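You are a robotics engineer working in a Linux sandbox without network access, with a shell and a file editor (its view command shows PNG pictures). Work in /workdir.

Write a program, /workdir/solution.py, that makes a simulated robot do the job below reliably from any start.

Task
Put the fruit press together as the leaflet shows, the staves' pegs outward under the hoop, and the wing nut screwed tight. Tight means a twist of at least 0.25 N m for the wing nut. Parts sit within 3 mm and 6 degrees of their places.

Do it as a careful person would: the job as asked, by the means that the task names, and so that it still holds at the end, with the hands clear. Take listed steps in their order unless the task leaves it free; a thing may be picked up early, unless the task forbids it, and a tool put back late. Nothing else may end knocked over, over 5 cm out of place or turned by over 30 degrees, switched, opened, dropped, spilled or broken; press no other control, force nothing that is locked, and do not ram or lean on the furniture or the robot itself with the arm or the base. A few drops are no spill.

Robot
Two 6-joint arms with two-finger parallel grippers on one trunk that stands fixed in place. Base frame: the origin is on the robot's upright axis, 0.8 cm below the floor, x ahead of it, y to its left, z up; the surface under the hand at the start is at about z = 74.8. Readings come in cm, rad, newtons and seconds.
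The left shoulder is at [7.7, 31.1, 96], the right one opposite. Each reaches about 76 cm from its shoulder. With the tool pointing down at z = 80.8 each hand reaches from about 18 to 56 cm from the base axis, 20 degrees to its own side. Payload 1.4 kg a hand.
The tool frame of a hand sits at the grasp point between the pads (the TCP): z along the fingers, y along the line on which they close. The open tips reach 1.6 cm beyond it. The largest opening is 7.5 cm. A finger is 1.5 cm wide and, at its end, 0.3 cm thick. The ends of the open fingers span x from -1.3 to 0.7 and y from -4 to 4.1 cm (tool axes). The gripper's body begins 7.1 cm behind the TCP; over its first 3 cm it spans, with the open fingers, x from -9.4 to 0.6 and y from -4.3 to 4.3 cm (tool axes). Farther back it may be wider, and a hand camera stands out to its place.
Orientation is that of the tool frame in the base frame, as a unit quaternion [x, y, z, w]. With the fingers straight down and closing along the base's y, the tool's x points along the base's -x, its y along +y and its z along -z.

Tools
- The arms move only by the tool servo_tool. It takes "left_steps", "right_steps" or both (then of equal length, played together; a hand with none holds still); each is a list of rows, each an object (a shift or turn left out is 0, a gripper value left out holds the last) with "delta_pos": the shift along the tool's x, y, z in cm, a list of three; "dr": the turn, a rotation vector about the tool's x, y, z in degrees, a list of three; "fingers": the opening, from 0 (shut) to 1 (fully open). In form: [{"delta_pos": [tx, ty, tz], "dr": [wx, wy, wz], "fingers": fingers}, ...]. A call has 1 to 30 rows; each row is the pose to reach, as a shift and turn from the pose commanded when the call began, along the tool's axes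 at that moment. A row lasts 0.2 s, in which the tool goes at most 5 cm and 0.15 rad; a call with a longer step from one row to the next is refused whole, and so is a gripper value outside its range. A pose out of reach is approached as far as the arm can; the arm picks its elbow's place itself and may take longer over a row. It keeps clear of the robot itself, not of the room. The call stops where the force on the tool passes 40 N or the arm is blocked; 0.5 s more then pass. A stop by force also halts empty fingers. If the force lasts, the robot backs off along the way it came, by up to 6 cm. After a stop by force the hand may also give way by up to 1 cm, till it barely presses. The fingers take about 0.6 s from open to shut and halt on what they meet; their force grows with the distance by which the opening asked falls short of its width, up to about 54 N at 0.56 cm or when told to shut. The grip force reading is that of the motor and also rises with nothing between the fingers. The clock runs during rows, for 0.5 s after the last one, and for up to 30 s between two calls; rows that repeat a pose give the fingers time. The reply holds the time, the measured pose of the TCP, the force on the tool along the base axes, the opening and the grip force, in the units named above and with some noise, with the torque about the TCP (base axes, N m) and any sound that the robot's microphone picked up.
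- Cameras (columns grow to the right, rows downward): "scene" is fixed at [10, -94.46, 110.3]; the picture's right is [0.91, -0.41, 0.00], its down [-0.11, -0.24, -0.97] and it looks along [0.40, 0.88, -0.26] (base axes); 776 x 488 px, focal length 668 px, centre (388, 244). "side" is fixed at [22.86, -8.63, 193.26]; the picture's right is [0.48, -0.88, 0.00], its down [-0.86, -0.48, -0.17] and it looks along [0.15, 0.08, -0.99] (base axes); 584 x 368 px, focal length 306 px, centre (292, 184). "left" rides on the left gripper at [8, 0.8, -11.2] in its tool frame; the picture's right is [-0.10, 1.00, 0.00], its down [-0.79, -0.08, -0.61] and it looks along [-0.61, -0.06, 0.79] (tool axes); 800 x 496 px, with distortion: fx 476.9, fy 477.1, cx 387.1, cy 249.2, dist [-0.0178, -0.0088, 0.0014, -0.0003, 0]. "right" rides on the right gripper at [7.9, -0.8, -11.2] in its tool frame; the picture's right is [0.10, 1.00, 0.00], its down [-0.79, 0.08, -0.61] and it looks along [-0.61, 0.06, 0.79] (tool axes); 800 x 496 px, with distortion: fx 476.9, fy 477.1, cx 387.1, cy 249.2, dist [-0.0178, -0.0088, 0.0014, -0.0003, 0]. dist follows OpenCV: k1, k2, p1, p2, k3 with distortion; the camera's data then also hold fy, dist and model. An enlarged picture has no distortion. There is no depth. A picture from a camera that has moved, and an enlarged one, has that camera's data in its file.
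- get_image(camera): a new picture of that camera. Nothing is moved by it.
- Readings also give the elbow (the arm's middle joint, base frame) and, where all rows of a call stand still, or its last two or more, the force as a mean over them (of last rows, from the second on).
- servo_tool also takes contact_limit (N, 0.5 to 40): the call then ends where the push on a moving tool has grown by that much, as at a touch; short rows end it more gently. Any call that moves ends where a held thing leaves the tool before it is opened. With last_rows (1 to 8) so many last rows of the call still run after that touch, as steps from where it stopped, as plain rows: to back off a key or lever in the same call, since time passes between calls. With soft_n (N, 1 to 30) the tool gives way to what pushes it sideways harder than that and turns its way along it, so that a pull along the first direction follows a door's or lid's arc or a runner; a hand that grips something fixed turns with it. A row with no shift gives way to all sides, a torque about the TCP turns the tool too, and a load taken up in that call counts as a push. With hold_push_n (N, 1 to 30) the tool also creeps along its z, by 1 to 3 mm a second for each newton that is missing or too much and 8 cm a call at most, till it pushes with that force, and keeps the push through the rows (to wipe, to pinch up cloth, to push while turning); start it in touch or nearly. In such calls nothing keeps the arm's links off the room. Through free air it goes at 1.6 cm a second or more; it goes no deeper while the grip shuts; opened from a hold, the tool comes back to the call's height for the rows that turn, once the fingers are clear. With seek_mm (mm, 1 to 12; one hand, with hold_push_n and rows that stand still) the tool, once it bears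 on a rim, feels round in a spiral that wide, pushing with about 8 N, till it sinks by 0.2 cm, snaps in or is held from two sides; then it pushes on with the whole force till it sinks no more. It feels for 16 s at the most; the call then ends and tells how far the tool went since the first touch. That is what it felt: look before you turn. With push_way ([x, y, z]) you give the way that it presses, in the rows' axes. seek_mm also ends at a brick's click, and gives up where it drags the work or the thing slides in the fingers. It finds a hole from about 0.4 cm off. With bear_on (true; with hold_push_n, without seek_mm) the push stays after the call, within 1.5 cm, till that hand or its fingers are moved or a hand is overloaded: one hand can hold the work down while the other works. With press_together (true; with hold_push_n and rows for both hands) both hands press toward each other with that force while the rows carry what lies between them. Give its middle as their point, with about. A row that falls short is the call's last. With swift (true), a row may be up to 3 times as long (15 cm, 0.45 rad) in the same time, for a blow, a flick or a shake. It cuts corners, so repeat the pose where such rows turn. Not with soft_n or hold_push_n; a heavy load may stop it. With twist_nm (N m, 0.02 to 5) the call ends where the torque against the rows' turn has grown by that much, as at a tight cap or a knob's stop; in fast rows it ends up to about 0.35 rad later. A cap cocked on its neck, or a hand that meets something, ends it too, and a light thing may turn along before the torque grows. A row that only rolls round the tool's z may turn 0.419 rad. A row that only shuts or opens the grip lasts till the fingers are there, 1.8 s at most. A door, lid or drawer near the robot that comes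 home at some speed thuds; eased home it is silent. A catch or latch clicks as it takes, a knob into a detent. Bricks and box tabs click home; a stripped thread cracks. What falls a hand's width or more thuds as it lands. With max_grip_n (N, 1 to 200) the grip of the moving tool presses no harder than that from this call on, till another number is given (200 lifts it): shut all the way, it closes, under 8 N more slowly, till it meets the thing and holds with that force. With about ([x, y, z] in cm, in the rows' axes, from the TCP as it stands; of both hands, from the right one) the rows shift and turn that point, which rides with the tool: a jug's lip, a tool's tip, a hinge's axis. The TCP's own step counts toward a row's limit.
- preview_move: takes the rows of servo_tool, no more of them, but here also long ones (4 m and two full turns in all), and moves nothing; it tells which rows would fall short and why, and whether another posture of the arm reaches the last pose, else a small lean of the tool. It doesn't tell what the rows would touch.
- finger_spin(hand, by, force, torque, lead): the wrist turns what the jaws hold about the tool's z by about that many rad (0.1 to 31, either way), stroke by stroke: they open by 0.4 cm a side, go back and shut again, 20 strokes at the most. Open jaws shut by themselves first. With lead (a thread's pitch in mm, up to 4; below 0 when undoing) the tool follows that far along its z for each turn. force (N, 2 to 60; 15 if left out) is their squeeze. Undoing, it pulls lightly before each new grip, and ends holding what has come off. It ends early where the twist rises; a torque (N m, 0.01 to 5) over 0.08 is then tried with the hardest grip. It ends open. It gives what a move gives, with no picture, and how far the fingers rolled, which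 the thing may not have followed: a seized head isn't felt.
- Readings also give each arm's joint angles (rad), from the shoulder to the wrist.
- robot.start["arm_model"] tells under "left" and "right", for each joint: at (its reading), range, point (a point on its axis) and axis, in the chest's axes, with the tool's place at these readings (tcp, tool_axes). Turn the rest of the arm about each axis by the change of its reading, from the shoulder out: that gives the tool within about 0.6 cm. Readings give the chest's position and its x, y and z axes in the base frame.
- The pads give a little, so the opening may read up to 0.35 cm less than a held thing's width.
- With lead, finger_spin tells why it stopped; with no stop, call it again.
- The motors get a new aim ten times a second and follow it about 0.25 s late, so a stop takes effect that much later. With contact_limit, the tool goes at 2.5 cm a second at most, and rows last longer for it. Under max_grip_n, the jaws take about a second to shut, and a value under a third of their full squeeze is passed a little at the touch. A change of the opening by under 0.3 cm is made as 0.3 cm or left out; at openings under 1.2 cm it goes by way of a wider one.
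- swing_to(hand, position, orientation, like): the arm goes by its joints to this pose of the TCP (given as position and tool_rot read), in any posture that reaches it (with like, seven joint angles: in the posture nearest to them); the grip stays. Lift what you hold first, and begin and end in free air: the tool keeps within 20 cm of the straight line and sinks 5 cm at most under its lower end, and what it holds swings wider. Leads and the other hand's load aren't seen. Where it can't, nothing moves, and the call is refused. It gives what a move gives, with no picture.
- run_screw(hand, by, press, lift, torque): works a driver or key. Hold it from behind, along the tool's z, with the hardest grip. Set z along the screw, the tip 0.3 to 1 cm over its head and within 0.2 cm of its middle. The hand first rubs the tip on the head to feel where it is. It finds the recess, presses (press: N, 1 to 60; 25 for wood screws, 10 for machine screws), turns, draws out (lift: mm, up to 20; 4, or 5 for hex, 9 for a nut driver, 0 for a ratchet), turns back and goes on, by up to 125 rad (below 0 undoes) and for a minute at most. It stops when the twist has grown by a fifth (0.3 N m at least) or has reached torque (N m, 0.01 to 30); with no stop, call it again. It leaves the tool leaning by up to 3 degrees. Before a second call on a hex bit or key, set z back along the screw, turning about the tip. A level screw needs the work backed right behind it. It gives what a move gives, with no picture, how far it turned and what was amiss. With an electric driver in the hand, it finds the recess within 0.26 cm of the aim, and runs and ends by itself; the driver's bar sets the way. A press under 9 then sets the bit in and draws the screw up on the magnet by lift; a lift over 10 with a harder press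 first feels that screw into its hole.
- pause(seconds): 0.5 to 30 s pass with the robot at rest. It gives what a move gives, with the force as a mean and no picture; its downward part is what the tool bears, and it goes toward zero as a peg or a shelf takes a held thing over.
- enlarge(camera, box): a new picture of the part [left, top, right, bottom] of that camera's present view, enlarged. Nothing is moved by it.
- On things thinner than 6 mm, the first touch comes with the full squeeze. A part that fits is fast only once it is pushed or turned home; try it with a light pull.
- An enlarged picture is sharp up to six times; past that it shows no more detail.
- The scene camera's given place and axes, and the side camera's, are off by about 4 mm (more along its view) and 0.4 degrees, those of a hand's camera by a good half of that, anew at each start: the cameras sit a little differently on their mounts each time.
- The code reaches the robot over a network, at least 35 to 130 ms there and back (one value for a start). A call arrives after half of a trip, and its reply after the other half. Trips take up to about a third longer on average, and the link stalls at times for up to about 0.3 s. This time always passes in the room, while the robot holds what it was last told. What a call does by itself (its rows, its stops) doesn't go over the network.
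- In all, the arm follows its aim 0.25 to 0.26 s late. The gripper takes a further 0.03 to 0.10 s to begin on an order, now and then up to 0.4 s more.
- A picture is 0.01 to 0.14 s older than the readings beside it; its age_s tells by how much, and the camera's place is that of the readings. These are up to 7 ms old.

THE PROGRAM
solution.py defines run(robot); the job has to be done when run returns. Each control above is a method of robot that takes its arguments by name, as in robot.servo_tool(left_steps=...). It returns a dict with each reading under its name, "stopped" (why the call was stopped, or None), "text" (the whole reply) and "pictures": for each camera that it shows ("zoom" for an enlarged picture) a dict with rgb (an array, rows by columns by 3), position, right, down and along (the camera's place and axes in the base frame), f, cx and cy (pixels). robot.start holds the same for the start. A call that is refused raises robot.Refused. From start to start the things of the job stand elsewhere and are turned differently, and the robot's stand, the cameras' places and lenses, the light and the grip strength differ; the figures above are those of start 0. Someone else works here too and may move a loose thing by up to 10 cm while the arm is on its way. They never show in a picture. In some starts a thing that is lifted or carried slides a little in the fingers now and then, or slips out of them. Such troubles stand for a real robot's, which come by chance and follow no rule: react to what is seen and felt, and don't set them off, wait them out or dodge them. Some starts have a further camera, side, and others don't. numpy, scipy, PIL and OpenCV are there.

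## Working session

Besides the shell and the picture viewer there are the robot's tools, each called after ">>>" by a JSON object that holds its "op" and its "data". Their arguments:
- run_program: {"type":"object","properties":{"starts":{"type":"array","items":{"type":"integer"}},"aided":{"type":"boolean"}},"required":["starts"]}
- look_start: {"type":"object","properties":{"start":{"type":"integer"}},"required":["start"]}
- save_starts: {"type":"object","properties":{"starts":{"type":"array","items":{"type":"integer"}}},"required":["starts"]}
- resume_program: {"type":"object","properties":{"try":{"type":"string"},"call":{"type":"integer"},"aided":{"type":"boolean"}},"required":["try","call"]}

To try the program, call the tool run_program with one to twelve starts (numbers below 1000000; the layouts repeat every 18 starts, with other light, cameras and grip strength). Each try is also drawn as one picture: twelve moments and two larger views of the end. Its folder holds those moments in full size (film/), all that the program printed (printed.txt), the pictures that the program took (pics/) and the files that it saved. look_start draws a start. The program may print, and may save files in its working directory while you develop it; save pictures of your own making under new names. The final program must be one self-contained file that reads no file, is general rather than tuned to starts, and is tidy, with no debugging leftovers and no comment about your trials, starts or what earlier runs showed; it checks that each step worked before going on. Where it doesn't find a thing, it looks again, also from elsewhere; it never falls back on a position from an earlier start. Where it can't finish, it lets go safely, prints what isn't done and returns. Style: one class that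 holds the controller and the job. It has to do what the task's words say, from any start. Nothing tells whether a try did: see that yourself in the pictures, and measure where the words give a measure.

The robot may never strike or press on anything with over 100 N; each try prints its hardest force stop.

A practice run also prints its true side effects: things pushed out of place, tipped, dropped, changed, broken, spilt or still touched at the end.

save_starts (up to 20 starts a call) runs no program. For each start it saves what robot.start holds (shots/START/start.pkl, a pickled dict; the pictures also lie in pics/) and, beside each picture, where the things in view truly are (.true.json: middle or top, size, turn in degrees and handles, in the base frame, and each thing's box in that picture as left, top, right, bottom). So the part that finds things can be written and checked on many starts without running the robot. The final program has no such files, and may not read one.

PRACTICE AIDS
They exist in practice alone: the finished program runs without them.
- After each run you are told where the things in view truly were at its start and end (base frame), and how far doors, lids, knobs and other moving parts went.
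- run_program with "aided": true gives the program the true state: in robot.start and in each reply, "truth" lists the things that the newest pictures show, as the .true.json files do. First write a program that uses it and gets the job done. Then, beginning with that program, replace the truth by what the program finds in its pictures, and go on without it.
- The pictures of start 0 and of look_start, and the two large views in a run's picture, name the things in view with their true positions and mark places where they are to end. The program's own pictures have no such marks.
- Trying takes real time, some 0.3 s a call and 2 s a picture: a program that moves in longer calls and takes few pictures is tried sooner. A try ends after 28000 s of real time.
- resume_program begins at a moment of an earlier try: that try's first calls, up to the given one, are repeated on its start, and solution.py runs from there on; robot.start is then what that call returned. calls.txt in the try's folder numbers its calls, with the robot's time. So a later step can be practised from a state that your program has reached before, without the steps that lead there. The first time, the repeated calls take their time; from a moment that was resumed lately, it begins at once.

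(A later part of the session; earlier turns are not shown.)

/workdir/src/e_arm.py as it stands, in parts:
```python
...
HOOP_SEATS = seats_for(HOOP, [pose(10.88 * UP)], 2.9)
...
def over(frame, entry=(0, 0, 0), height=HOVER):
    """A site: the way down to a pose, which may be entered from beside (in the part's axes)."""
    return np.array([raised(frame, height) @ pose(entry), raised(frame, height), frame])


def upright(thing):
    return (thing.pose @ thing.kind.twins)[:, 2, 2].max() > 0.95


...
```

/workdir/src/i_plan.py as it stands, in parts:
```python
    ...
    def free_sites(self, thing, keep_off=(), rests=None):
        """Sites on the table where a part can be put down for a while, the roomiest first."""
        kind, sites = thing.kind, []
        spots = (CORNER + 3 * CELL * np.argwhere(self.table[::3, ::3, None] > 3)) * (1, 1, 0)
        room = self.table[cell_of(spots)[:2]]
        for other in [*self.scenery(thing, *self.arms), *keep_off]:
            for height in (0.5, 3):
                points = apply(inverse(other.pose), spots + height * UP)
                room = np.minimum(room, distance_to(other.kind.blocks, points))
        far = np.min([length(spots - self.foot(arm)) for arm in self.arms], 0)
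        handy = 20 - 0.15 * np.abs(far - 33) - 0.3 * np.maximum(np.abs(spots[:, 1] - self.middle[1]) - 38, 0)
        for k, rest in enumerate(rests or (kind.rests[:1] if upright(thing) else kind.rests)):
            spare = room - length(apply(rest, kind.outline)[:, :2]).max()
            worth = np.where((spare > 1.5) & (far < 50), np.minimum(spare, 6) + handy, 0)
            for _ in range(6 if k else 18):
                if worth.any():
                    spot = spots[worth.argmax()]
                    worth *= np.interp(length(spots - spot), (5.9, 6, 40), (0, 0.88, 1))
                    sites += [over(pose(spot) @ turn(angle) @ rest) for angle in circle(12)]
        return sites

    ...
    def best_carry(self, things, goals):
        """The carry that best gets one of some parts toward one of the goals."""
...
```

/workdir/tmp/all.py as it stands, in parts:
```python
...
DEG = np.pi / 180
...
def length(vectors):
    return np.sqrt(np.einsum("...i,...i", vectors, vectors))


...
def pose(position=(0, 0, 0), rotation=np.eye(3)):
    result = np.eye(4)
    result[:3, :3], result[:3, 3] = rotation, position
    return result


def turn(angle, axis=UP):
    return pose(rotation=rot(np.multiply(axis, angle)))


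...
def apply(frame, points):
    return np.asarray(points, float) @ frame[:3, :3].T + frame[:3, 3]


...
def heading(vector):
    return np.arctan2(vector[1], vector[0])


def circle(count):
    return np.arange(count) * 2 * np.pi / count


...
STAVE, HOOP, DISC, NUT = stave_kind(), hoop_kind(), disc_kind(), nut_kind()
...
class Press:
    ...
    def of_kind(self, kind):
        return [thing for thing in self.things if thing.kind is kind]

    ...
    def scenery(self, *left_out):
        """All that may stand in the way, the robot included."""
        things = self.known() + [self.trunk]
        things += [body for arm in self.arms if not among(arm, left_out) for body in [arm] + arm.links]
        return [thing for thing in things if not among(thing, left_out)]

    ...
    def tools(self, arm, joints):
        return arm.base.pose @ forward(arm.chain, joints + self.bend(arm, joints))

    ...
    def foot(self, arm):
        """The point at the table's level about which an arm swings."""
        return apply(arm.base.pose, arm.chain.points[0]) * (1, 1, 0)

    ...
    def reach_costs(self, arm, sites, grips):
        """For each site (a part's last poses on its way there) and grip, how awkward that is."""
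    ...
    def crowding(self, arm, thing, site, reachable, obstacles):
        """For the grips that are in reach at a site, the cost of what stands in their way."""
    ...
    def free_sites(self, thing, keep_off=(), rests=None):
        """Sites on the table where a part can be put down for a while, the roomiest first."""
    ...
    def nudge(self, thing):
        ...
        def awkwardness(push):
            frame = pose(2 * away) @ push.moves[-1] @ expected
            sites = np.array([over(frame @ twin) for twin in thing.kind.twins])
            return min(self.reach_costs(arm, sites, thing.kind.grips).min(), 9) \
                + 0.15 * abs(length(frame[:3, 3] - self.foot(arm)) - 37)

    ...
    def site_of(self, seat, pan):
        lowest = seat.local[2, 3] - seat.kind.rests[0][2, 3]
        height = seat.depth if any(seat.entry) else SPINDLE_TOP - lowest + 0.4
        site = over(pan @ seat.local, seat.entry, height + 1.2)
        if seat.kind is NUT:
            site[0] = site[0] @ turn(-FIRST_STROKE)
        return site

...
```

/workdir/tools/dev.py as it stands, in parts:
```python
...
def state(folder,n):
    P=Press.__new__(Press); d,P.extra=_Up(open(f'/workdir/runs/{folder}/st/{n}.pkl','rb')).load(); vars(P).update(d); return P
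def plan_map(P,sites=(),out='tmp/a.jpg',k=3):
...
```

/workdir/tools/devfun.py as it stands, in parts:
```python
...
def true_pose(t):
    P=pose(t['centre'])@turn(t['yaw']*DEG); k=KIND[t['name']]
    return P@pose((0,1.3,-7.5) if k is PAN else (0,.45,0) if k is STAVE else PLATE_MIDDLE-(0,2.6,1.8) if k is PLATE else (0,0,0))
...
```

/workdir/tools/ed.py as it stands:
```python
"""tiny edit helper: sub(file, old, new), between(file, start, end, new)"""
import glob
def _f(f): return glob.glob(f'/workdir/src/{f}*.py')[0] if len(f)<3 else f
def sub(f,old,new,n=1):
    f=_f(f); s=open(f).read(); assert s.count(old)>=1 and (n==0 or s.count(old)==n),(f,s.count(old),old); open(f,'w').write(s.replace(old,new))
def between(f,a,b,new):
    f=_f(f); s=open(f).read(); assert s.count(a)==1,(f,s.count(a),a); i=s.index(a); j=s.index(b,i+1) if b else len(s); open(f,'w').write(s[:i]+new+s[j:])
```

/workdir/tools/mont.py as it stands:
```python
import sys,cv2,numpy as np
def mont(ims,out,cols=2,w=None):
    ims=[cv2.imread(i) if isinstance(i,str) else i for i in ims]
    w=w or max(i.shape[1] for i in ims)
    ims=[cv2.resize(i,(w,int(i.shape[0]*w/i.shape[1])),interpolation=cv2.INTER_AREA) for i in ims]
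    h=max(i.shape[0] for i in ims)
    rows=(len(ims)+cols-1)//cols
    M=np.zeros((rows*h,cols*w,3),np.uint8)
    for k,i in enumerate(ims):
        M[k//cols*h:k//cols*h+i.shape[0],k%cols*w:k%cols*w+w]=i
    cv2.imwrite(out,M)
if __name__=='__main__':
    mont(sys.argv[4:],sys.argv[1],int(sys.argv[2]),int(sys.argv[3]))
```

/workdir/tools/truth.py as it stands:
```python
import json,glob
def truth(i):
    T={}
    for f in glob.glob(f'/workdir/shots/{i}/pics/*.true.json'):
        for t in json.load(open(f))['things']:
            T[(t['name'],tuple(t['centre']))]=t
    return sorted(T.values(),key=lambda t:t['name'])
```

```bash
cd /workdir && cat > tmp/t1.py <<'E'
from dev import *
P=state('027_start73',927)
h=P.of_kind(HOOP)[0]
print(P.pan.pose, heading(P.pan.pose[:,0])/DEG, h.pose)
goal=P.site_of(HOOP_SEATS[0],P.pan.pose)
for a in P.arms:
    print(a.name,P.foot(a))
    for name,ss in (('goal',[goal@t for t in HOOP.twins]),('start',[over(h.pose@t) for t in HOOP.twins])):
        c=P.reach_costs(a,np.array(ss),HOOP.grips)
        print(name,c.min(1))
        for s,cc in zip(ss,c):
            if np.isfinite(cc).any():
                e=P.crowding(a,h,s,np.isfinite(cc),P.scenery(h,*P.arms)); print('  ',(cc+e)[np.isfinite(cc)], [round(np.arccos(-(s[-1]@HOOP.grips.tools[g])[2,2].clip(-1,1))/DEG) for g in np.flatnonzero(np.isfinite(cc))])
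S=P.free_sites(h); print(len(S))
plan_map(P,S)
E
./py tmp/t1.py; tail -5 runs/027_start73/printed.txt
```

```text
[[ -0.518   0.855  -0.     44.024]
 [ -0.855  -0.518   0.    -12.308]
 [  0.      0.      1.      0.004]
 [  0.      0.      0.      1.   ]] -121.19427719394929 [[ 0.788  0.615  0.    38.953]
 [-0.615  0.788  0.003 41.375]
 [ 0.001 -0.002  1.     0.734]
 [ 0.     0.     0.     1.   ]]
left [ 5.256 29.986  0.   ]
goal [4.431 4.431 4.431 4.431]
   [inf inf inf inf inf inf inf] [90, 80, 90, 80, 90, 80, 80]
   [inf inf inf inf inf inf inf] [90, 80, 90, 80, 80, 90, 80]
   [inf inf inf inf inf inf inf] [90, 80, 90, 80, 90, 80, 80]
   [inf inf inf inf inf inf inf] [90, 80, 90, 80, 80, 90, 80]
start [0.585 0.585 0.585 0.585]
   [1.265 1.538 2.023   inf   inf   inf   inf   inf   inf 1.667 2.03  2.782   inf 4.616 3.158 2.46  1.785   inf   inf   inf   inf   inf   inf   inf   inf   inf   inf   inf   inf   inf   inf   inf   inf] [0, 10, 20, 0, 10, 20, 0, 10, 20, 0, 10, 20, 50, 40, 30, 20, 10, 0, 10, 20, 30, 40, 50, 40, 30, 20, 10, 0, 10, 20, 30, 40, 10]
   [1.265 1.538 2.023   inf   inf   inf   inf   inf   inf 1.667 2.03  2.782   inf 4.616 3.158 2.46  1.785   inf   inf   inf   inf   inf   inf   inf   inf   inf   inf   inf   inf   inf   inf   inf   inf] [0, 10, 20, 0, 10, 20, 0, 10, 20, 0, 10, 20, 50, 40, 30, 20, 10, 0, 10, 20, 30, 40, 50, 40, 30, 20, 10, 0, 10, 20, 30, 40, 10]
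   [  inf   inf   inf   inf   inf   inf 1.265 1.538 2.023   inf   inf   inf   inf   inf   inf   inf   inf   inf   inf   inf   inf   inf   inf   inf   inf 1.667 2.03  2.782   inf 4.616 3.158 2.46  1.785] [0, 10, 20, 0, 10, 20, 0, 10, 20, 0, 10, 20, 30, 40, 50, 40, 30, 20, 10, 0, 10, 20, 30, 40, 10, 0, 10, 20, 50, 40, 30, 20, 10]
   [  inf   inf   inf   inf   inf   inf 1.265 1.538 2.023   inf   inf   inf   inf   inf   inf   inf   inf   inf   inf   inf   inf   inf   inf   inf   inf 1.667 2.03  2.782   inf 4.616 3.158 2.46  1.785] [0, 10, 20, 0, 10, 20, 0, 10, 20, 0, 10, 20, 30, 40, 50, 40, 30, 20, 10, 0, 10, 20, 30, 40, 10, 0, 10, 20, 50, 40, 30, 20, 10]
right [  6.24  -29.801   0.   ]
goal [0.631 0.631 0.631 0.631]
   [  inf   inf 6.152 3.783 2.914 2.325 1.989 1.78  2.036   inf 6.353 3.886 2.94  2.523 2.156 1.859 2.628   inf   inf   inf   inf   inf   inf   inf   inf   inf   inf 3.329   inf   inf   inf   inf   inf
   inf 2.976   inf   inf 6.742 4.465 3.614 3.025 2.668 2.407 2.3     inf 7.242 4.774 4.041 3.521 2.958 2.761   inf   inf   inf   inf   inf   inf   inf   inf   inf   inf   inf 4.068   inf   inf   inf
   inf   inf   inf 3.25 ] [0, 10, 80, 70, 60, 50, 40, 30, 20, 10, 80, 70, 60, 50, 40, 30, 20, 10, 0, 10, 80, 70, 60, 50, 40, 30, 20, 10, 80, 70, 60, 50, 40, 30, 20, 0, 10, 80, 70, 60, 50, 40, 30, 20, 10, 80, 70, 60, 50, 40, 30, 20, 10, 0, 10, 80, 70, 60, 50, 40, 30, 20, 10, 80, 70, 60, 50, 40, 30, 20]
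   [6.353 3.886 2.94  2.523 2.156 1.859 2.628   inf   inf   inf   inf   inf 6.152 3.783 2.914 2.325 1.989 1.78  2.036   inf   inf   inf   inf   inf   inf   inf 2.976   inf   inf   inf   inf   inf   inf
   inf 3.329 7.242 4.774 4.041 3.521 2.958 2.761   inf   inf   inf   inf   inf   inf 6.742 4.465 3.614 3.025 2.668 2.407 2.3     inf   inf   inf   inf   inf   inf   inf 3.25    inf   inf   inf   inf
   inf   inf   inf 4.068] [80, 70, 60, 50, 40, 30, 20, 10, 0, 10, 0, 10, 80, 70, 60, 50, 40, 30, 20, 10, 80, 70, 60, 50, 40, 30, 20, 80, 70, 60, 50, 40, 30, 20, 10, 80, 70, 60, 50, 40, 30, 20, 10, 0, 10, 0, 10, 80, 70, 60, 50, 40, 30, 20, 10, 80, 70, 60, 50, 40, 30, 20, 80, 70, 60, 50, 40, 30, 20, 10]
   [  inf   inf   inf   inf   inf   inf   inf 3.329   inf   inf   inf   inf   inf   inf 2.976   inf   inf 6.152 3.783 2.914 2.325 1.989 1.78  2.036   inf 6.353 3.886 2.94  2.523 2.156 1.859 2.628   inf
   inf   inf   inf   inf   inf   inf   inf   inf   inf 4.068   inf   inf   inf   inf   inf   inf 3.25    inf   inf 6.742 4.465 3.614 3.025 2.668 2.407 2.3     inf 7.242 4.774 4.041 3.521 2.958 2.761
   inf   inf   inf   inf] [80, 70, 60, 50, 40, 30, 20, 10, 80, 70, 60, 50, 40, 30, 20, 0, 10, 80, 70, 60, 50, 40, 30, 20, 10, 80, 70, 60, 50, 40, 30, 20, 10, 0, 10, 80, 70, 60, 50, 40, 30, 20, 10, 80, 70, 60, 50, 40, 30, 20, 0, 10, 80, 70, 60, 50, 40, 30, 20, 10, 80, 70, 60, 50, 40, 30, 20, 10, 0, 10]
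   [  inf   inf   inf   inf   inf   inf 2.976   inf   inf   inf   inf   inf   inf   inf 3.329 6.353 3.886 2.94  2.523 2.156 1.859 2.628   inf   inf   inf   inf   inf 6.152 3.783 2.914 2.325 1.989 1.78
 2.036   inf   inf   inf   inf   inf   inf   inf 3.25    inf   inf   inf   inf   inf   inf   inf 4.068 7.242 4.774 4.041 3.521 2.958 2.761   inf   inf   inf   inf   inf   inf 6.742 4.465 3.614 3.025
 2.668 2.407 2.3     inf] [80, 70, 60, 50, 40, 30, 20, 80, 70, 60, 50, 40, 30, 20, 10, 80, 70, 60, 50, 40, 30, 20, 10, 0, 10, 0, 10, 80, 70, 60, 50, 40, 30, 20, 10, 80, 70, 60, 50, 40, 30, 20, 80, 70, 60, 50, 40, 30, 20, 10, 80, 70, 60, 50, 40, 30, 20, 10, 0, 10, 0, 10, 80, 70, 60, 50, 40, 30, 20, 10]
start [inf inf inf inf]
72
[1665|911|486] nudge hoop [-1.2 -2.7  0.   0.  -0.  -0. ] [-0.26  0.7   1.84  0.62  1.57  0.11]
[1689|919|487] LOOK FOR hoop [38. 40.  0.] 0
[1697|927|496]   found [39.  41.4  0.7] [ 0. -0.  1.] [0.65 1.01]
Stopped: a hoop won't go into its place. Not done: hoop, disc, wing nut.
[1704|928|496] END real 1399 cpu 181
```

View /workdir/tmp/a.jpg

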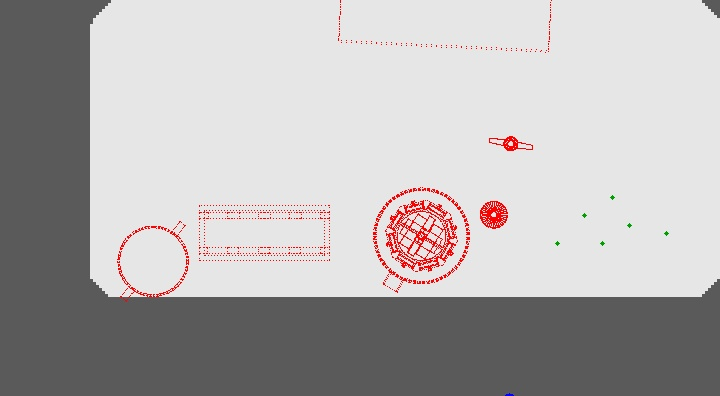

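View /workdir/runs/027_start89/film.png

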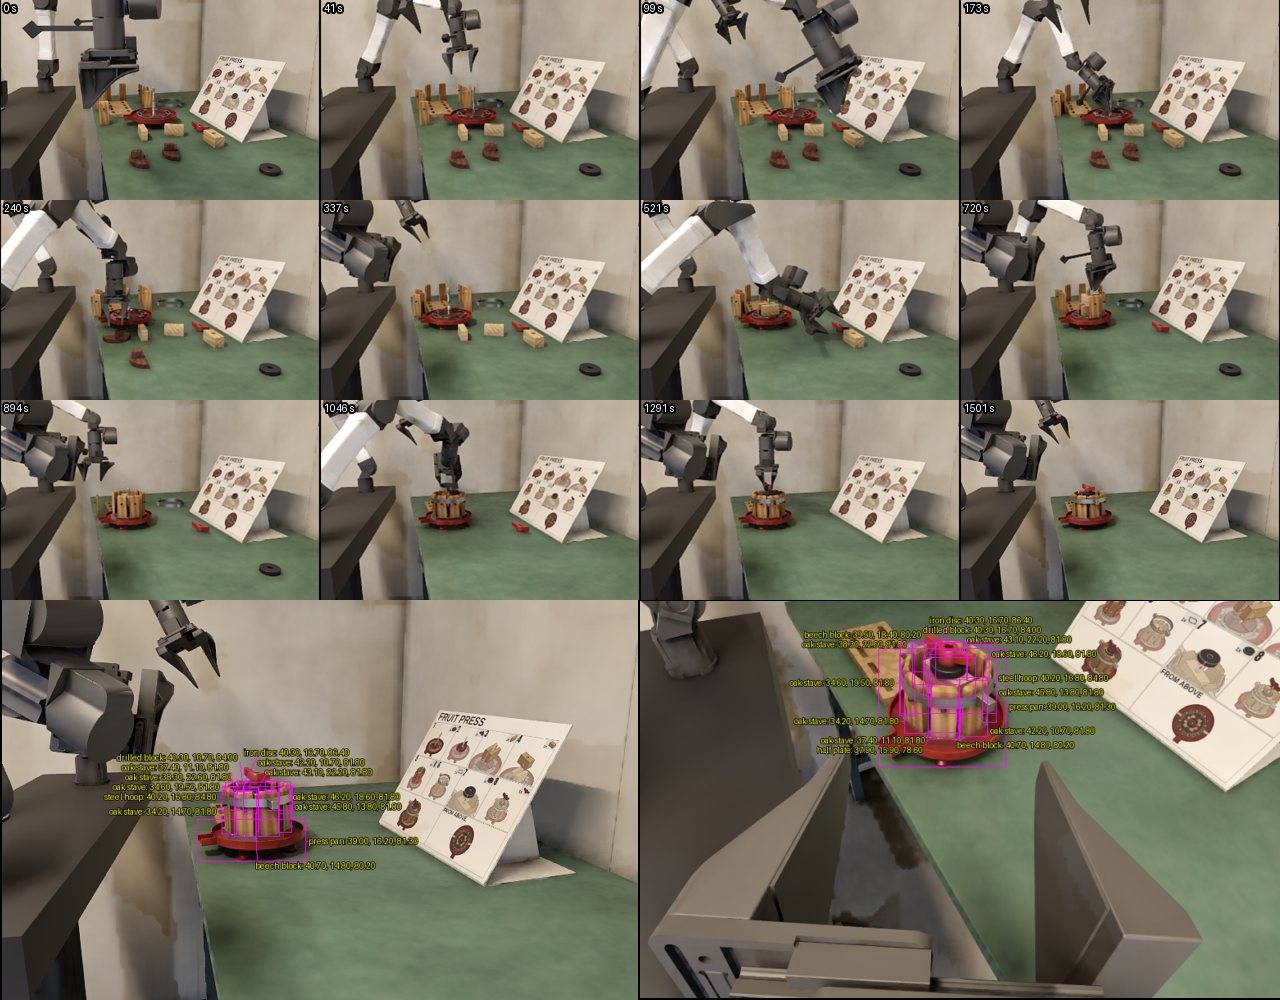

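```bash
cd /workdir && cat > tmp/e1.py <<'E'
from ed import *
between('i','        far = np.min([length(spots - self.foot(arm))','        return sites','''        near, far = np.sort([length(spots - self.foot(arm)) for arm in self.arms], 0)
        aside = np.maximum(np.abs(spots[:, 1] - self.middle[1]) - 38, 0)
        handy, shared = 20 - 0.15 * np.abs(near - 33) - 0.3 * aside, 70 - 0.6 * far
        for k, rest in enumerate(rests or (kind.rests[:1] if upright(thing) else kind.rests)):
            spare = room - length(apply(rest, kind.outline)[:, :2]).max()
            for liking, count in ((handy, 5 if k else 15), (shared, 2 if k else 5)):
                worth = (np.minimum(spare, 6) + liking) * (spare > 1.5) * (near < 50 + kind.size)
                for _ in range(count):
                    if worth.any():
                        spot = spots[worth.argmax()]
                        worth *= np.interp(length(spots - spot), (5.9, 6, 40), (0, 0.88, 1))
                        sites += [over(pose(spot) @ turn(angle) @ rest) for angle in circle(12)]
''')
sub('j','''                + 0.15 * abs(length(frame[:3, 3] - self.foot(arm)) - 37)''','''                + 0.15 * abs(length(frame[:3, 3] - self.foot(arm)) - 37) + 0.6 * length(push.force)''')
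E
./py tmp/e1.py; sed -n 36,62p src/i_plan.py; cat > tmp/t1.py <<'E'
from dev import *
for n in (602,618,634,650,668,927):
    P=state('027_start73',n)
    h=P.of_kind(HOOP)[0]
    t=time.time(); c=P.best_carry([h],[P.site_of(HOOP_SEATS[0],P.pan.pose)]); print(n,h.pose[:2,3],heading(h.pose[:,0])/DEG,c and c.cost,time.time()-t)
E
./py tmp/t1.py
```

```text
            costs[chosen] = np.where(room > 0.1, 4 * np.maximum(0.9 - room, 0) ** 2, np.inf)
        return costs

    def free_sites(self, thing, keep_off=(), rests=None):
        """Sites on the table where a part can be put down for a while, the roomiest first."""
        kind, sites = thing.kind, []
        spots = (CORNER + 3 * CELL * np.argwhere(self.table[::3, ::3, None] > 3)) * (1, 1, 0)
        room = self.table[cell_of(spots)[:2]]
        for other in [*self.scenery(thing, *self.arms), *keep_off]:
            for height in (0.5, 3):
                points = apply(inverse(other.pose), spots + height * UP)
                room = np.minimum(room, distance_to(other.kind.blocks, points))
        near, far = np.sort([length(spots - self.foot(arm)) for arm in self.arms], 0)
        aside = np.maximum(np.abs(spots[:, 1] - self.middle[1]) - 38, 0)
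        handy, shared = 20 - 0.15 * np.abs(near - 33) - 0.3 * aside, 70 - 0.6 * far
        for k, rest in enumerate(rests or (kind.rests[:1] if upright(thing) else kind.rests)):
            spare = room - length(apply(rest, kind.outline)[:, :2]).max()
            for liking, count in ((handy, 5 if k else 15), (shared, 2 if k else 5)):
                worth = (np.minimum(spare, 6) + liking) * (spare > 1.5) * (near < 50 + kind.size)
                for _ in range(count):
                    if worth.any():
                        spot = spots[worth.argmax()]
                        worth *= np.interp(length(spots - spot), (5.9, 6, 40), (0, 0.88, 1))
                        sites += [over(pose(spot) @ turn(angle) @ rest) for angle in circle(12)]
        return sites

    def plan(self, thing, goals, stops):
602 [68.973 18.805] 71.52170001590851 None 0.0997002124786377
plan hoop 17.3 [('l', [66.0, 24.0], 20, 1.4), ('l', [62.0, 14.0], 20, 1.4), ('r', [62.0, 14.0], 40, 1.4), ('r', [44.0, -12.0], 40, 1.4)]
618 [65.866 23.662] -2.930311836636495 17.281821418670425 0.18218588829040527
plan hoop 17.3 [('l', [61.0, 28.0], 20, 1.4), ('l', [62.0, 14.0], 20, 1.4), ('r', [62.0, 14.0], 40, 1.4), ('r', [44.0, -12.0], 40, 1.4)]
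634 [61.308 27.676] -161.16656060200165 17.308952406503593 0.17802143096923828
plan hoop 17.7 [('l', [60.0, 32.0], 20, 1.4), ('l', [62.0, 14.0], 20, 1.4), ('r', [62.0, 14.0], 40, 1.4), ('r', [44.0, -12.0], 40, 1.4)]
650 [60.315 32.077] -163.21004076064213 17.679516819971095 0.18455219268798828
plan hoop 17.4 [('l', [59.0, 26.0], 20, 1.4), ('l', [62.0, 14.0], 20, 1.4), ('r', [62.0, 14.0], 40, 1.4), ('r', [44.0, -12.0], 40, 1.4)]
668 [59.392 26.157] -43.67343079066133 17.395962655901872 0.18903279304504395
plan hoop 25.1 [('l', [39.0, 41.0], 20, 1.4), ('l', [64.0, 27.0], 20, 1.4), ('l', [64.0, 27.0], 40, 1.4), ('l', [62.0, 14.0], 40, 1.4), ('r', [62.0, 14.0], 40, 1.4), ('r', [44.0, -12.0], 40, 1.4)]
927 [38.953 41.375] -37.97573229758698 25.147379440159867 0.21509480476379395
```

```bash
cd /workdir && cat build exp/t_virt.py; ls tmp/fd_*; time ./virt_all; cat > tmp/t2.py <<'E'
from dev import *
for L in range(18):
    T=truth(L); p=[t for t in T if t['name']=='press pan'][0]
    pp=true_pose(p)
    st=np.mean([t['centre'] for t in T if t['name']=='oak stave'],0)
    print(L,pp[:2,3].round(),round(heading(pp[:,0])/DEG),'rack',(st[:2]-pp[:2,3]).round(),' '.join('%s(%d,%d)'%(t['name'].split()[0][:2],*(np.array(t['centre'][:2])-pp[:2,3])) for t in T if t['name'] not in('press pan','oak stave')))
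E
./py tmp/t2.py
```

```text
#!/usr/bin/env python3
"""build [final | exp/file.py]"""
import sys,glob
s=''.join(open(f).read() for f in sorted(glob.glob('/workdir/src/*.py')))
if sys.argv[1:]==['final']: s=''.join(l for l in s.splitlines(True) if not l.rstrip().endswith('# DEV'))
else: s+=open('/workdir/tools/devtail.py').read()+''.join(open(f).read() for f in sys.argv[1:])
compile(s,'solution.py','exec'); open('/workdir/solution.py','w').write(s); print(s.count('\n'),'lines')
from virt import *
import traceback
VERB[0]=int(os.environ.get('V',-1))
for f in sys.argv[1:]:
    P=fixed(f); t=time.time(); p0=P.pan.pose[:2,3].round()
    try: job(P)
    except Stuck as e: P.out.append('STUCK '+str(e))
    except Exception: traceback.print_exc()
    print('L%d'%(int(f.split('start')[1])%18),p0,'%ds'%(time.time()-t),' '.join(P.out),flush=True)
tmp/fd_018_start19.pkl
tmp/fd_018_start24.pkl
tmp/fd_019_start10.pkl
tmp/fd_019_start4.pkl
tmp/fd_022_start36.pkl
tmp/fd_022_start38.pkl
tmp/fd_022_start39.pkl
tmp/fd_022_start41.pkl
tmp/fd_022_start44.pkl
tmp/fd_022_start45.pkl
tmp/fd_022_start47.pkl
tmp/fd_022_start49.pkl
tmp/fd_022_start50.pkl
tmp/fd_022_start51.pkl
tmp/fd_022_start52.pkl
tmp/fd_022_start53.pkl
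L1 [54. -8.] 31s Rst4 Rpa4 pan@43,-12 Rha4 Rha13 Rha8 Rbe5 Rbe12 Rbe5 NUDGED Rdr7 Rst5 Rst6 Rst6 Lst9 Rst5 Lst10 Lst10 Rst5 Lst10 Rst6 Lst10 Rst5 NUDGED Lho8 Rdi5 Rwi6 Rwi-1/1.7 Rwi-2/3.1 Rwi-3/3.1
L6 [35.  0.] 23s Rpa4 pan@34,-4 Rha4 Rha14 Rha8 Rbe5 Rbe6 Rdr4 Lst7 Lst7 Lst7 Lst9 Rst9 Lst11 Rst6 Lst13 Rst5 Lst13 Lst6 Lho9 Rdi7 Rwi7 Rwi-3/3.1 Rwi-3/3.1 Rwi-3/3.1
L10 [34. -4.] 23s Rha5 Rha7 Rbe10 Rbe5 Rbe10 Rbe6 Rdr4 Lst7 Lst8 Lst8 Lst9 Lst10 Rst6 Lst10 Rst6 Lst6 Lst12 Lst6 Lho9 Rdi5 Rwi4 Rwi0/1.0 Rwi-3/3.1 Rwi-3/3.1
L4 [41. -5.] 28s Rst4 Lst5 NOROUTE(approach) Rpa!FAIL Rpa4 pan@34,-5 Rha8 Rha12 Rha9 Rbe5 Rbe10 Rbe5 Rdr4 Rst5 Rst7 Lst8 Lst8 Lst10 Lst11 Lst11 Rst5 Lst14 Lst6 Lho8 Rdi5 Rwi4 Rwi-3/3.1 Rwi-3/3.1 Rwi-3/3.1
L0 [45. -1.] 39s Rha4 Rpa4 pan@40,-13 Rha9 Rha9 Rha5 Rbe6 Rwi5 Rbe15 Rbe6 Rdr4 Rst7 Lst10 Rst6 Lst10 Rst5 Lst10 Rst5 Lst10 Rst5 Lst10 Rst5 Rst12 Lst14 Rst6 NUDGED Lho10 Rdi8 Rwi4 Rwi-1/1.3 Rwi-3/3.1 Rwi-3/3.1
L2 [ 45. -11.] 24s Rst4 Rpa4 pan@38,-8 Rha6 Rha9 Rbe9 Rbe5 Rbe10 Rbe5 Rdr4 Rst5 Rst6 Rst7 Rst7 Lst9 Lst10 Rst6 Lst10 Rst6 Lst8 Lho9 Rdi5 Rwi5 Rwi-1/1.6 Rwi-2/3.1 Rwi-3/3.1
L3 [49.  5.] 19s Lst4 Lpa4 pan@38,11 Rha9 Rha10 Lha6 Rbe10 Lbe6 Rbe11 Lbe6 Rdr5 Lst4 Lst6 Lst6 Lst6 Lst6 Lst6 Lst7 Lst15 Lst5 Lho8 Rdi8 Rwi6 Lwi-2/2.8 Lwi-2/3.1 Lwi-3/3.1
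L5 [49. -8.] 17s Rpa4 pan@42,-10 Rha9 Rha4 Rha11 Rha8 Rbe5 Rbe5 Rdr4 Rst5 Rst6 Rst6 Rst6 Rst9 Lst8 Lst6 Lst7 SLACK-0.03(release<_release) SLACK-0.03(travel<approach) Lho9 Rdi7 Rwi7 Rwi-1/1.9 Rwi-2/3.1 Rwi-3/3.1
L8 [47.  1.] 24s Rha4 Rpa4 pan@38,-3 Rha4 Rha8 Rbe6 Rbe17 Rdr4 Lst7 Rst7 Lst8 Lst8 Lst10 Lst10 Rst6 Lst8 Lst13 Lho9 Rdi6 Rwi4 Rwi0/1.1 Rwi-2/3.1 Rwi-3/3.1
L9 [50. -8.] 31s Rbe4 Rpa4 pan@37,-7 Rha4 Rha12 Rha8 Rbe5 Rbe5 Rdr4 Rst5 Rst6 Lst9 Lst10 Lst10 Rst6 Lst11 Rst6 Lst12 Rst6 Lst13 Rst6 Lho9 Rdi6 Rwi4 Rwi-1/1.3 Rwi-2/3.1 Rwi-2/3.1
L11 [47. -7.] 26s Rpa4 pan@36,-4 Rha5 Rha11 Rha8 Rbe6 Rbe15 Rbe6 NUDGED Rdr8 Rst6 Lst7 Lst9 Lst9 Lst11 Rst6 Lst13 Rst6 Lst13 Rst6 Lst16 Lst6 Lho8 Rdi8 Rwi4 Rwi-1/1.3 Rwi-2/3.1 Rwi-3/3.1
L13 [48.  4.] 20s Lha4 Lst4 Lpa4 pan@35,3 Lha9 Lha4 Rha20 Lha9 Rbe7 Lbe16 Lbe6 Rdr4 Lst5 Lst6 Lst6 Lst5 Lst5 Lst6 Lst7 Lst12 Lho8 Rdi6 Rwi6 Lwi-2/3.0 Lwi-3/3.1 Lwi-3/3.1
L14 [40.  5.] 15s Lpa4 pan@33,0 Rha5 Rha10 Rbe10 Rbe6 Rbe9 Rdr4 Lst5 Lst6 Lst5 Lst6 Lst5 Lst6 Lst6 Lst8 Lho8 Rdi7 Rwi4 Lwi-2/2.7 Lwi-3/3.1 Lwi-3/3.1
L15 [55. -2.] 27s Lst4 Rst4 Rpa4 pan@38,-3 Rha5 Rha8 Rbe6 Rbe6 Rdr5 Rst6 Rst7 Lst8 Rst8 Lst10 Lst11 Rst5 Lst10 Rst6 Lst8 Lho9 Rdi7 Rwi4 Rwi-1/1.3 Rwi-3/3.1 Rwi-3/3.1
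L16 [51. -6.] 25s Rha5 Rbe4 Rpa4 pan@41,-14 Rha5 Rha9 Rbe5 Rbe16 Rdr4 Rst5 Rst6 Rst7 Rst10 Lst8 Lst10 Lst10 Rst5 Lst12 Rst5 NUDGED Lho8 Rdi6 Rwi6 Rwi0/0.9 Rwi-2/3.1 Rwi-2/3.1
L17 [50. 16.] 24s Lst4 Lpa4 pan@39,15 Rha9 Lha5 Rha8 Lbe10 Lbe5 Lbe11 Lbe5 NUDGED Rdr7 Lst5 Lst5 Lst5 Lst6 Lst5 Lst5 Lst6 Lst7 NUDGED Lho8 NUDGED Rdi8 Lwi9 Lwi-3/3.1 Lwi-3/3.1 Lwi-3/3.1
0 [45. -1.] 3 rack [-1. 29.] be(31,-31) be(0,-33) dr(5,-21) ha(-6,-19) ha(-11,-36) ir(18,-44) st(25,32)
1 [54. -8.] -95 rack [-11.  26.] be(9,-52) be(-6,-27) dr(15,-38) ha(-11,-37) ha(2,-37) ir(-5,-18) st(15,26)
2 [ 46. -11.] -92 rack [-9. 28.] be(6,-35) be(13,-7) dr(-4,-43) ha(-16,-29) ha(-15,-44) ir(-2,-19) st(11,35)
3 [49.  5.] -92 rack [-8. 25.] be(3,-39) be(5,-15) dr(15,-28) ha(-7,-18) ha(-13,-42) ir(17,-17) st(10,29)
4 [41. -5.] 95 rack [-6. 18.] be(19,-11) be(-3,-14) dr(6,-15) ha(-9,-29) ha(0,-47) ir(-15,-18) st(10,35)
5 [48. -8.] -82 rack [-14.  22.] be(0,-29) be(-5,-45) dr(5,-16) ha(-10,-20) ha(-14,-34) ir(15,-18) st(5,28)
6 [35. -0.] -17 rack [ 9. 21.] be(-3,-19) be(15,-17) dr(11,-42) ha(20,-6) ha(-1,-35) ir(24,-18) st(21,38)
7 [43. -6.] 9 rack [-1. 19.] be(-9,-32) be(5,-44) dr(6,-31) ha(-1,-25) ha(-9,-43) ir(17,-29) st(15,34)
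8 [48.  1.] -87 rack [-1. 23.] be(-7,-19) be(14,-3) dr(5,-19) ha(-19,-3) ha(-9,-35) ir(10,-38) st(1,36)
9 [49. -7.] -82 rack [-9. 29.] be(-8,-23) be(-19,-3) dr(2,-16) ha(-17,-21) ha(-5,-43) ir(8,-25) st(5,41)
10 [34. -4.] -177 rack [ 2. 34.] be(20,-11) be(20,-1) dr(6,-14) ha(0,-24) ha(0,-38) ir(18,-26) st(16,26)
11 [47. -7.] -11 rack [-4. 35.] be(23,-2) be(-3,-47) dr(25,-18) ha(-2,-24) ha(-13,-28) ir(18,-37) st(9,33)
12 [39. -8.] -2 rack [ 5. 28.] be(9,-38) be(-3,-32) dr(8,-21) ha(-7,-22) ha(1,-41) ir(17,-46) st(16,25)
13 [51.  9.] -87 rack [-10.  19.] be(16,-18) be(-13,-22) dr(-11,-38) ha(-16,-10) ha(19,-40) ir(-4,-27) st(13,33)
14 [41.  5.] 100 rack [-6. 29.] be(18,-29) be(14,-42) dr(4,-46) ha(-6,-23) ha(7,-33) ir(18,-16) st(9,32)
15 [55. -2.] -159 rack [-19.  28.] be(-20,-16) be(-11,-31) dr(10,-39) ha(-9,-19) ha(-20,-35) ir(10,-28) st(4,29)
16 [52. -6.] -85 rack [-14.  22.] be(-3,-16) be(11,-27) dr(-7,-28) ha(-14,-19) ha(-6,-42) ir(4,-15) st(14,31)
17 [50. 16.] -85 rack [-12.  27.] be(-6,-16) be(5,-15) dr(16,-25) ha(0,-31) ha(-9,-35) ir(24,-46) st(13,31)
real	3m31.861s
user	6m49.148s
sys	0m0.495s
```

```bash
cd /workdir && ./res; cat tools/devtail.py
```

```text
2429 lines

# ---------------- development hooks
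import sys,os,pickle,time,copy
sys.path.insert(0,'/workdir/tools')
np.set_printoptions(precision=3,suppress=True,linewidth=200)
exec(open('/workdir/tools/devfun.py').read())
_log=open('log.txt','a'); _n=[0]; _tr=[]; _T0=time.time()
def _note(s,*a,level=1):
    line='[%d|%d|%d] '%(s.reply['t'],s.robot.n,_n[0])+' '.join(str(x) for x in a)
    print(line,file=_log,flush=True)
    if level==0: print(line)
def _debug(s,v):
    os.makedirs('dbg',exist_ok=True); _n[0]+=1
    cv2.imwrite('dbg/%03d.jpg'%_n[0],overlay(s,v),[cv2.IMWRITE_JPEG_QUALITY,80])
def _trace(s,arm,chunk):
    r=s.reply; h=arm.name
    with open('trace.pkl','ab') as f: pickle.dump(dict(h=h,t=r['t'],chunk=chunk,q=arm.joints,F=r.get(h+'_mean force') or r[h+'_contact_force'],M=r[h+'_moment'],w=r[h+'_width'],g=r[h+'_grasp_force'],load=arm.load.kind.name if arm.load else None),f)
Press.note=_note; Press.debug=_debug; Press.trace=_trace; Press.keep=lambda s,*a:None
class Rec:
    """records all replies so that a run can be replayed offline, or fast-forwarded on resume"""
    def __init__(s,robot,replay=None,upto=0):
        s.r=robot; s.n=0; s.Refused=robot.Refused if robot else KeyError; s.old=open(replay,'rb') if replay else None; s.upto=upto
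        s.f=open('rec.pkl','wb') if robot else None
        s.start=s.load()[2] if replay else robot.start; s.save('start',{},s.start); s.truth=s.start.get('truth')
    def load(s):
        n,k,r=pickle.load(s.old)
        if isinstance(r,dict):
            for p in r.get('pictures',{}).values(): p['rgb']=cv2.imdecode(p['rgb'],1)
        return n,k,r
    def save(s,n,k,r):
        if not s.f: return
        if isinstance(r,dict): r={**r,'pictures':{c:{**p,'rgb':cv2.imencode('.png',np.asarray(p['rgb']))[1]} for c,p in (r.get('pictures') or {}).items()}}
        pickle.dump((n,k,r),s.f); s.f.flush()
    def __getattr__(s,name):
        def f(**k):
            if time.time()-_T0>3000: raise TimeoutError('watchdog')
            if s.old and s.n<s.upto:
                n,k0,r=s.load(); assert n==name,(s.n,n,name)
            else:
                try: r=getattr(s.r,name)(**k)
                except s.Refused as e: r=str(e)
            s.n+=1; s.save(name,k,r)
            if isinstance(r,str): raise s.Refused(r)
            return r
        return f
def run(robot):
    P=Press(Rec(robot))
    try: (experiment if 'experiment' in globals() else Press.work)(P)
    except Exception:
        import traceback; P.note(traceback.format_exc()[-500:],level=0)
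    finally: P.note('END real',round(time.time()-_T0),'cpu',round(time.process_time()),level=0)
_KINDS=[PAN,PLATE,BLOCK,DRILLED,STAVE,HOOP,DISC,NUT,RACK,LEAFLET]
class _Pk(pickle.Pickler):
    def persistent_id(s,o): return next((k.name for k in _KINDS if k is o),None) if type(o) is SimpleNamespace else None
class _Up(pickle.Unpickler):
    def persistent_load(s,n): return next(k for k in _KINDS if k.name==n)
def _keep(s,name,extra=None):
    if name=='survey': return
    if name=='look': extra=[altered(v,drawing=None) for v in extra]
    os.makedirs('st',exist_ok=True)
    with open('st/%d.pkl'%s.robot.n,'wb') as f: _Pk(f).dump(({k:v for k,v in vars(s).items() if k!='robot' and not callable(v)},extra))
    s.note('CHECKPOINT',name,s.robot.n)
Press.keep=_keep
def resume(P,path):
    d,extra=_Up(open(path,'rb')).load(); vars(P).update(d); return extra
if 'RESUME' in open('/workdir/tmp/resume.txt').read():
    def run(robot):
        _,folder,n=open('/workdir/tmp/resume.txt').read().split()
        R=Rec(robot); R.n=int(n); now=R.start
        R.start=Rec(None,'/workdir/runs/%s/rec.pkl'%folder).start; R.f.seek(0); R.f.truncate(); R.save('start',{},R.start)
        P=Press(R); P.extra=resume(P,'/workdir/runs/%s/st/%s.pkl'%(folder,n))
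        print('resumed',[np.subtract(now[h+'_position'],P.reply[h+'_position']).round(2) for h in('left','right')] if 'left_position' in now else 'pic')
        try: resumed(P)
        except Exception:
            import traceback; P.note(traceback.format_exc()[-500:],level=0)
        finally: P.note('END real',round(time.time()-_T0),'cpu',round(time.process_time()),level=0)
```

>>> {"op": "run_program", "data": {"starts": [92,93]}}

```text
start 92: the program ran to its end; ended at 1019 s after 648 calls; force stops 0; side effects: none; picture: runs/028_start92/film.png
truly, at the start (base frame, cm): press pan middle [44.9, -10.8, 81.2], turned -92.0 degrees; oak stave middle [47.5, 6.6, 78.7], turned -147.0 degrees; oak stave middle [26.2, 30.8, 78.7], turned -123.0 degrees; oak stave middle [33.7, 38.2, 78.7], turned 146.0 degrees; oak stave middle [29.9, -9.2, 78.7], turned 25.0 degrees; oak stave middle [28.0, 20.0, 78.7], turned 51.0 degrees; oak stave middle [46.7, 36.9, 78.7], turned -79.0 degrees; oak stave middle [29.7, 2.3, 78.7], turned -152.0 degrees; oak stave middle [58.0, 9.1, 78.7], turned 26.0 degrees; steel hoop middle [57.5, 24.2, 74.5], turned -86.0 degrees; half plate middle [29.9, -40.8, 75.5], turned -22.0 degrees; beech block middle [52.6, -46.6, 75.7], turned 84.0 degrees; half plate middle [30.1, -55.2, 75.5], turned 106.0 degrees; beech block middle [59.7, -18.3, 75.7], turned -23.0 degrees; drilled block middle [41.2, -54.6, 75.5], turned -34.0 degrees; iron disc middle [43.4, -30.4, 74.3], turned 128.0 degrees
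truly, at the end (base frame, cm): press pan middle [39.5, -9.5, 81.2], turned -95.0 degrees; oak stave middle [41.4, -3.4, 81.7], turned 174.0 degrees; oak stave middle [44.8, -14.5, 81.7], turned 40.0 degrees; oak stave middle [36.8, -4.8, 81.7], turned -140.0 degrees; oak stave middle [47.1, -10.2, 81.7], turned 84.0 degrees; oak stave middle [40.2, -15.9, 81.7], turned -6.0 degrees; oak stave middle [36.0, -13.6, 81.7], turned -50.0 degrees; oak stave middle [45.6, -5.7, 81.7], turned 130.0 degrees; oak stave middle [50.9, 10.9, 78.7], turned 29.0 degrees; steel hoop middle [57.5, 24.2, 74.5], turned -86.0 degrees; half plate middle [38.4, -9.3, 78.5], turned 85.0 degrees; beech block middle [41.0, -7.6, 80.1], turned 84.0 degrees; half plate middle [43.4, -9.8, 78.5], turned -95.0 degrees; beech block middle [40.5, -11.4, 80.1], turned -96.0 degrees; drilled block middle [40.7, -9.6, 83.9], turned 85.0 degrees; iron disc middle [43.4, -30.4, 74.3], turned 128.0 degrees
 approached as far as the arm can: row 1 (row 1: the arm would meet the robot's body; short by 2.3 cm and 0.07 rad)"] [1.67 0.15 2.22 1.36 0.38 0.68]
[998|628|259] STOPPED None ["left hand out of reach, approached as far as the arm can: row 1 (row 1: the arm would meet the robot's body; short by 2.4 cm and 0.07 rad)"] [1.67 0.15 2.22 1.36 0.38 0.68]
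[1001|630|259] STOPPED None ["left hand out of reach, approached as far as the arm can: row 1 (row 1: the arm would meet the robot's body; short by 1.8 cm and 0.087 rad)"] [1.67 0.15 2.22 1.36 0.38 0.68]
[1003|632|259] STOPPED None ["left hand out of reach, approached as far as the arm can: row 1 (row 1: the arm would meet the robot's body; short by 2.3 cm and 0.07 rad)"] [1.67 0.15 2.22 1.36 0.38 0.68]
[1005|634|259] STOPPED None ["left hand out of reach, approached as far as the arm can: row 1 (row 1: the arm would meet the robot's body; short by 2.4 cm and 0.07 rad)"] [1.67 0.15 2.22 1.36 0.38 0.68]
[1007|636|259] STOPPED None ["left hand out of reach, approached as far as the arm can: row 1 (row 1: the arm would meet the robot's body; short by 2.3 cm and 0.07 rad)"] [1.67 0.15 2.22 1.36 0.38 0.68]
[1009|638|259] STOPPED None ["left hand out of reach, approached as far as the arm can: row 1 (row 1: the arm would meet the robot's body; short by 2.4 cm and 0.07 rad)"] [1.67 0.15 2.22 1.36 0.38 0.68]
[1012|640|259] STOPPED None ["left hand out of reach, approached as far as the arm can: row 1 (row 1: the arm would meet the robot's body; short by 2.3 cm and 0.07 rad)"] [1.67 0.15 2.22 1.36 0.38 0.68]
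[1014|642|259] STOPPED None ["left hand out of reach, approached as far as the arm can: row 1 (row 1: the arm would meet the robot's body; short by 1.9 cm and 0.07 rad)"] [1.67 0.15 2.22 1.36 0.38 0.68]
Stopped: a stave won't go into its place. Not done: stave, hoop, disc, wing nut.
[1016|644|259] STOPPED None ["left hand out of reach, approached as far as the arm can: row 1 (row 1: the arm would meet the robot's body; short by 1.4 cm and 0.07 rad)"] [1.67 0.15 2.22 1.36 0.38 0.68]
[1017|646|259] STOPPED None ["left hand out of reach, approached as far as the arm can: row 1 (row 1: the arm would meet the robot's body; short by 0.9 cm and 0.07 rad)"] [1.67 0.15 2.22 1.36 0.38 0.68]
[1019|648|259] STOPPED None ["left hand out of reach, approached as far as the arm can: row 1 (row 1: the arm would meet the robot's body; short by 0.6 cm and 0.07 rad)"] [1.67 0.15 2.22 1.36 0.39 0.68]
[1019|648|259] END real 979 cpu 119

start 93: the program ran to its end; ended at 1375 s after 835 calls; force stops 0; side effects: none; picture: runs/028_start93/film.png
truly, at the start (base frame, cm): press pan middle [47.8, 4.8, 80.9], turned -92.0 degrees; oak stave middle [59.7, 52.4, 78.4], turned 10.0 degrees; oak stave middle [30.1, 53.8, 78.4], turned -41.0 degrees; oak stave middle [30.1, -3.5, 78.4], turned -10.0 degrees; oak stave middle [29.5, 10.6, 78.4], turned -139.0 degrees; oak stave middle [41.8, 44.5, 78.8], turned -92.0 degrees; oak stave middle [39.4, 52.6, 78.4], turned 94.0 degrees; oak stave middle [67.7, 4.9, 78.4], turned -100.0 degrees; oak stave middle [28.2, 23.6, 78.4], turned 161.0 degrees; steel hoop middle [59.9, 33.8, 74.2], turned -32.0 degrees; half plate middle [41.8, -14.1, 75.2], turned 51.0 degrees; beech block middle [52.5, -34.4, 75.4], turned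 170.0 degrees; half plate middle [35.4, -37.3, 75.2], turned 48.0 degrees; beech block middle [54.8, -10.6, 75.4], turned 166.0 degrees; drilled block middle [64.4, -23.9, 75.2], turned 15.0 degrees; iron disc middle [66.5, -13.1, 74.0], turned -132.0 degrees
truly, at the end (base frame, cm): press pan middle [38.2, 10.5, 80.9], turned -58.0 degrees; oak stave middle [33.1, 12.6, 81.4], turned -103.0 degrees; oak stave middle [40.7, 17.3, 81.4], turned 166.0 degrees; oak stave middle [33.9, 7.9, 81.4], turned -58.0 degrees; oak stave middle [45.3, 9.7, 81.4], turned 76.0 degrees; oak stave middle [44.6, 14.5, 81.4], turned 121.0 degrees; oak stave middle [37.8, 5.1, 81.4], turned -13.0 degrees; oak stave middle [35.9, 16.6, 81.4], turned -148.0 degrees; oak stave middle [42.5, 5.9, 81.4], turned 33.0 degrees; steel hoop middle [39.1, 11.3, 84.3], turned -58.0 degrees; half plate middle [37.1, 10.0, 78.2], turned 122.0 degrees; beech block middle [40.2, 9.5, 79.8], turned 122.0 degrees; half plate middle [41.5, 12.6, 78.2], turned -58.0 degrees; beech block middle [38.2, 12.8, 79.8], turned 122.0 degrees; drilled block middle [39.2, 11.2, 83.6], turned 122.0 degrees; iron disc middle [39.3, 11.3, 86.0], turned -53.0 degrees
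[128|65|97]   peg 0.0 3.25 -3.25
[128|65|97] pan [49.  5.] shift [-10.   6.   0.] 48.0 [197.]
[194|87|102] drag [('l', [49.0, 5.0], 50, 1.2), ('l', [39.0, 11.0], 50, 1.2)]
[229|105|108] pan [39. 11.] shift [0. 0. 0.] 36.0 [36.]
[1005|617|279] STOPPED stopped in row 18 (left hand): the torque grew by the amount asked; the commanded pose is now the measured one [] [ 0.63  0.48  1.55  1.07  1.58 -1.14]
[1205|735|307] STOPPED stopped in row 4 (left hand): the torque grew by the amount asked; the commanded pose is now the measured one [] [0.42 0.46 1.6  1.06 1.59 1.5 ]
[1371|834|330] nut [  0.01   0.01  14.7    0.5   -0.73 -50.3 ] True
The press is put together and the wing nut is tight.
[1375|835|330] END real 1789 cpu 100
```

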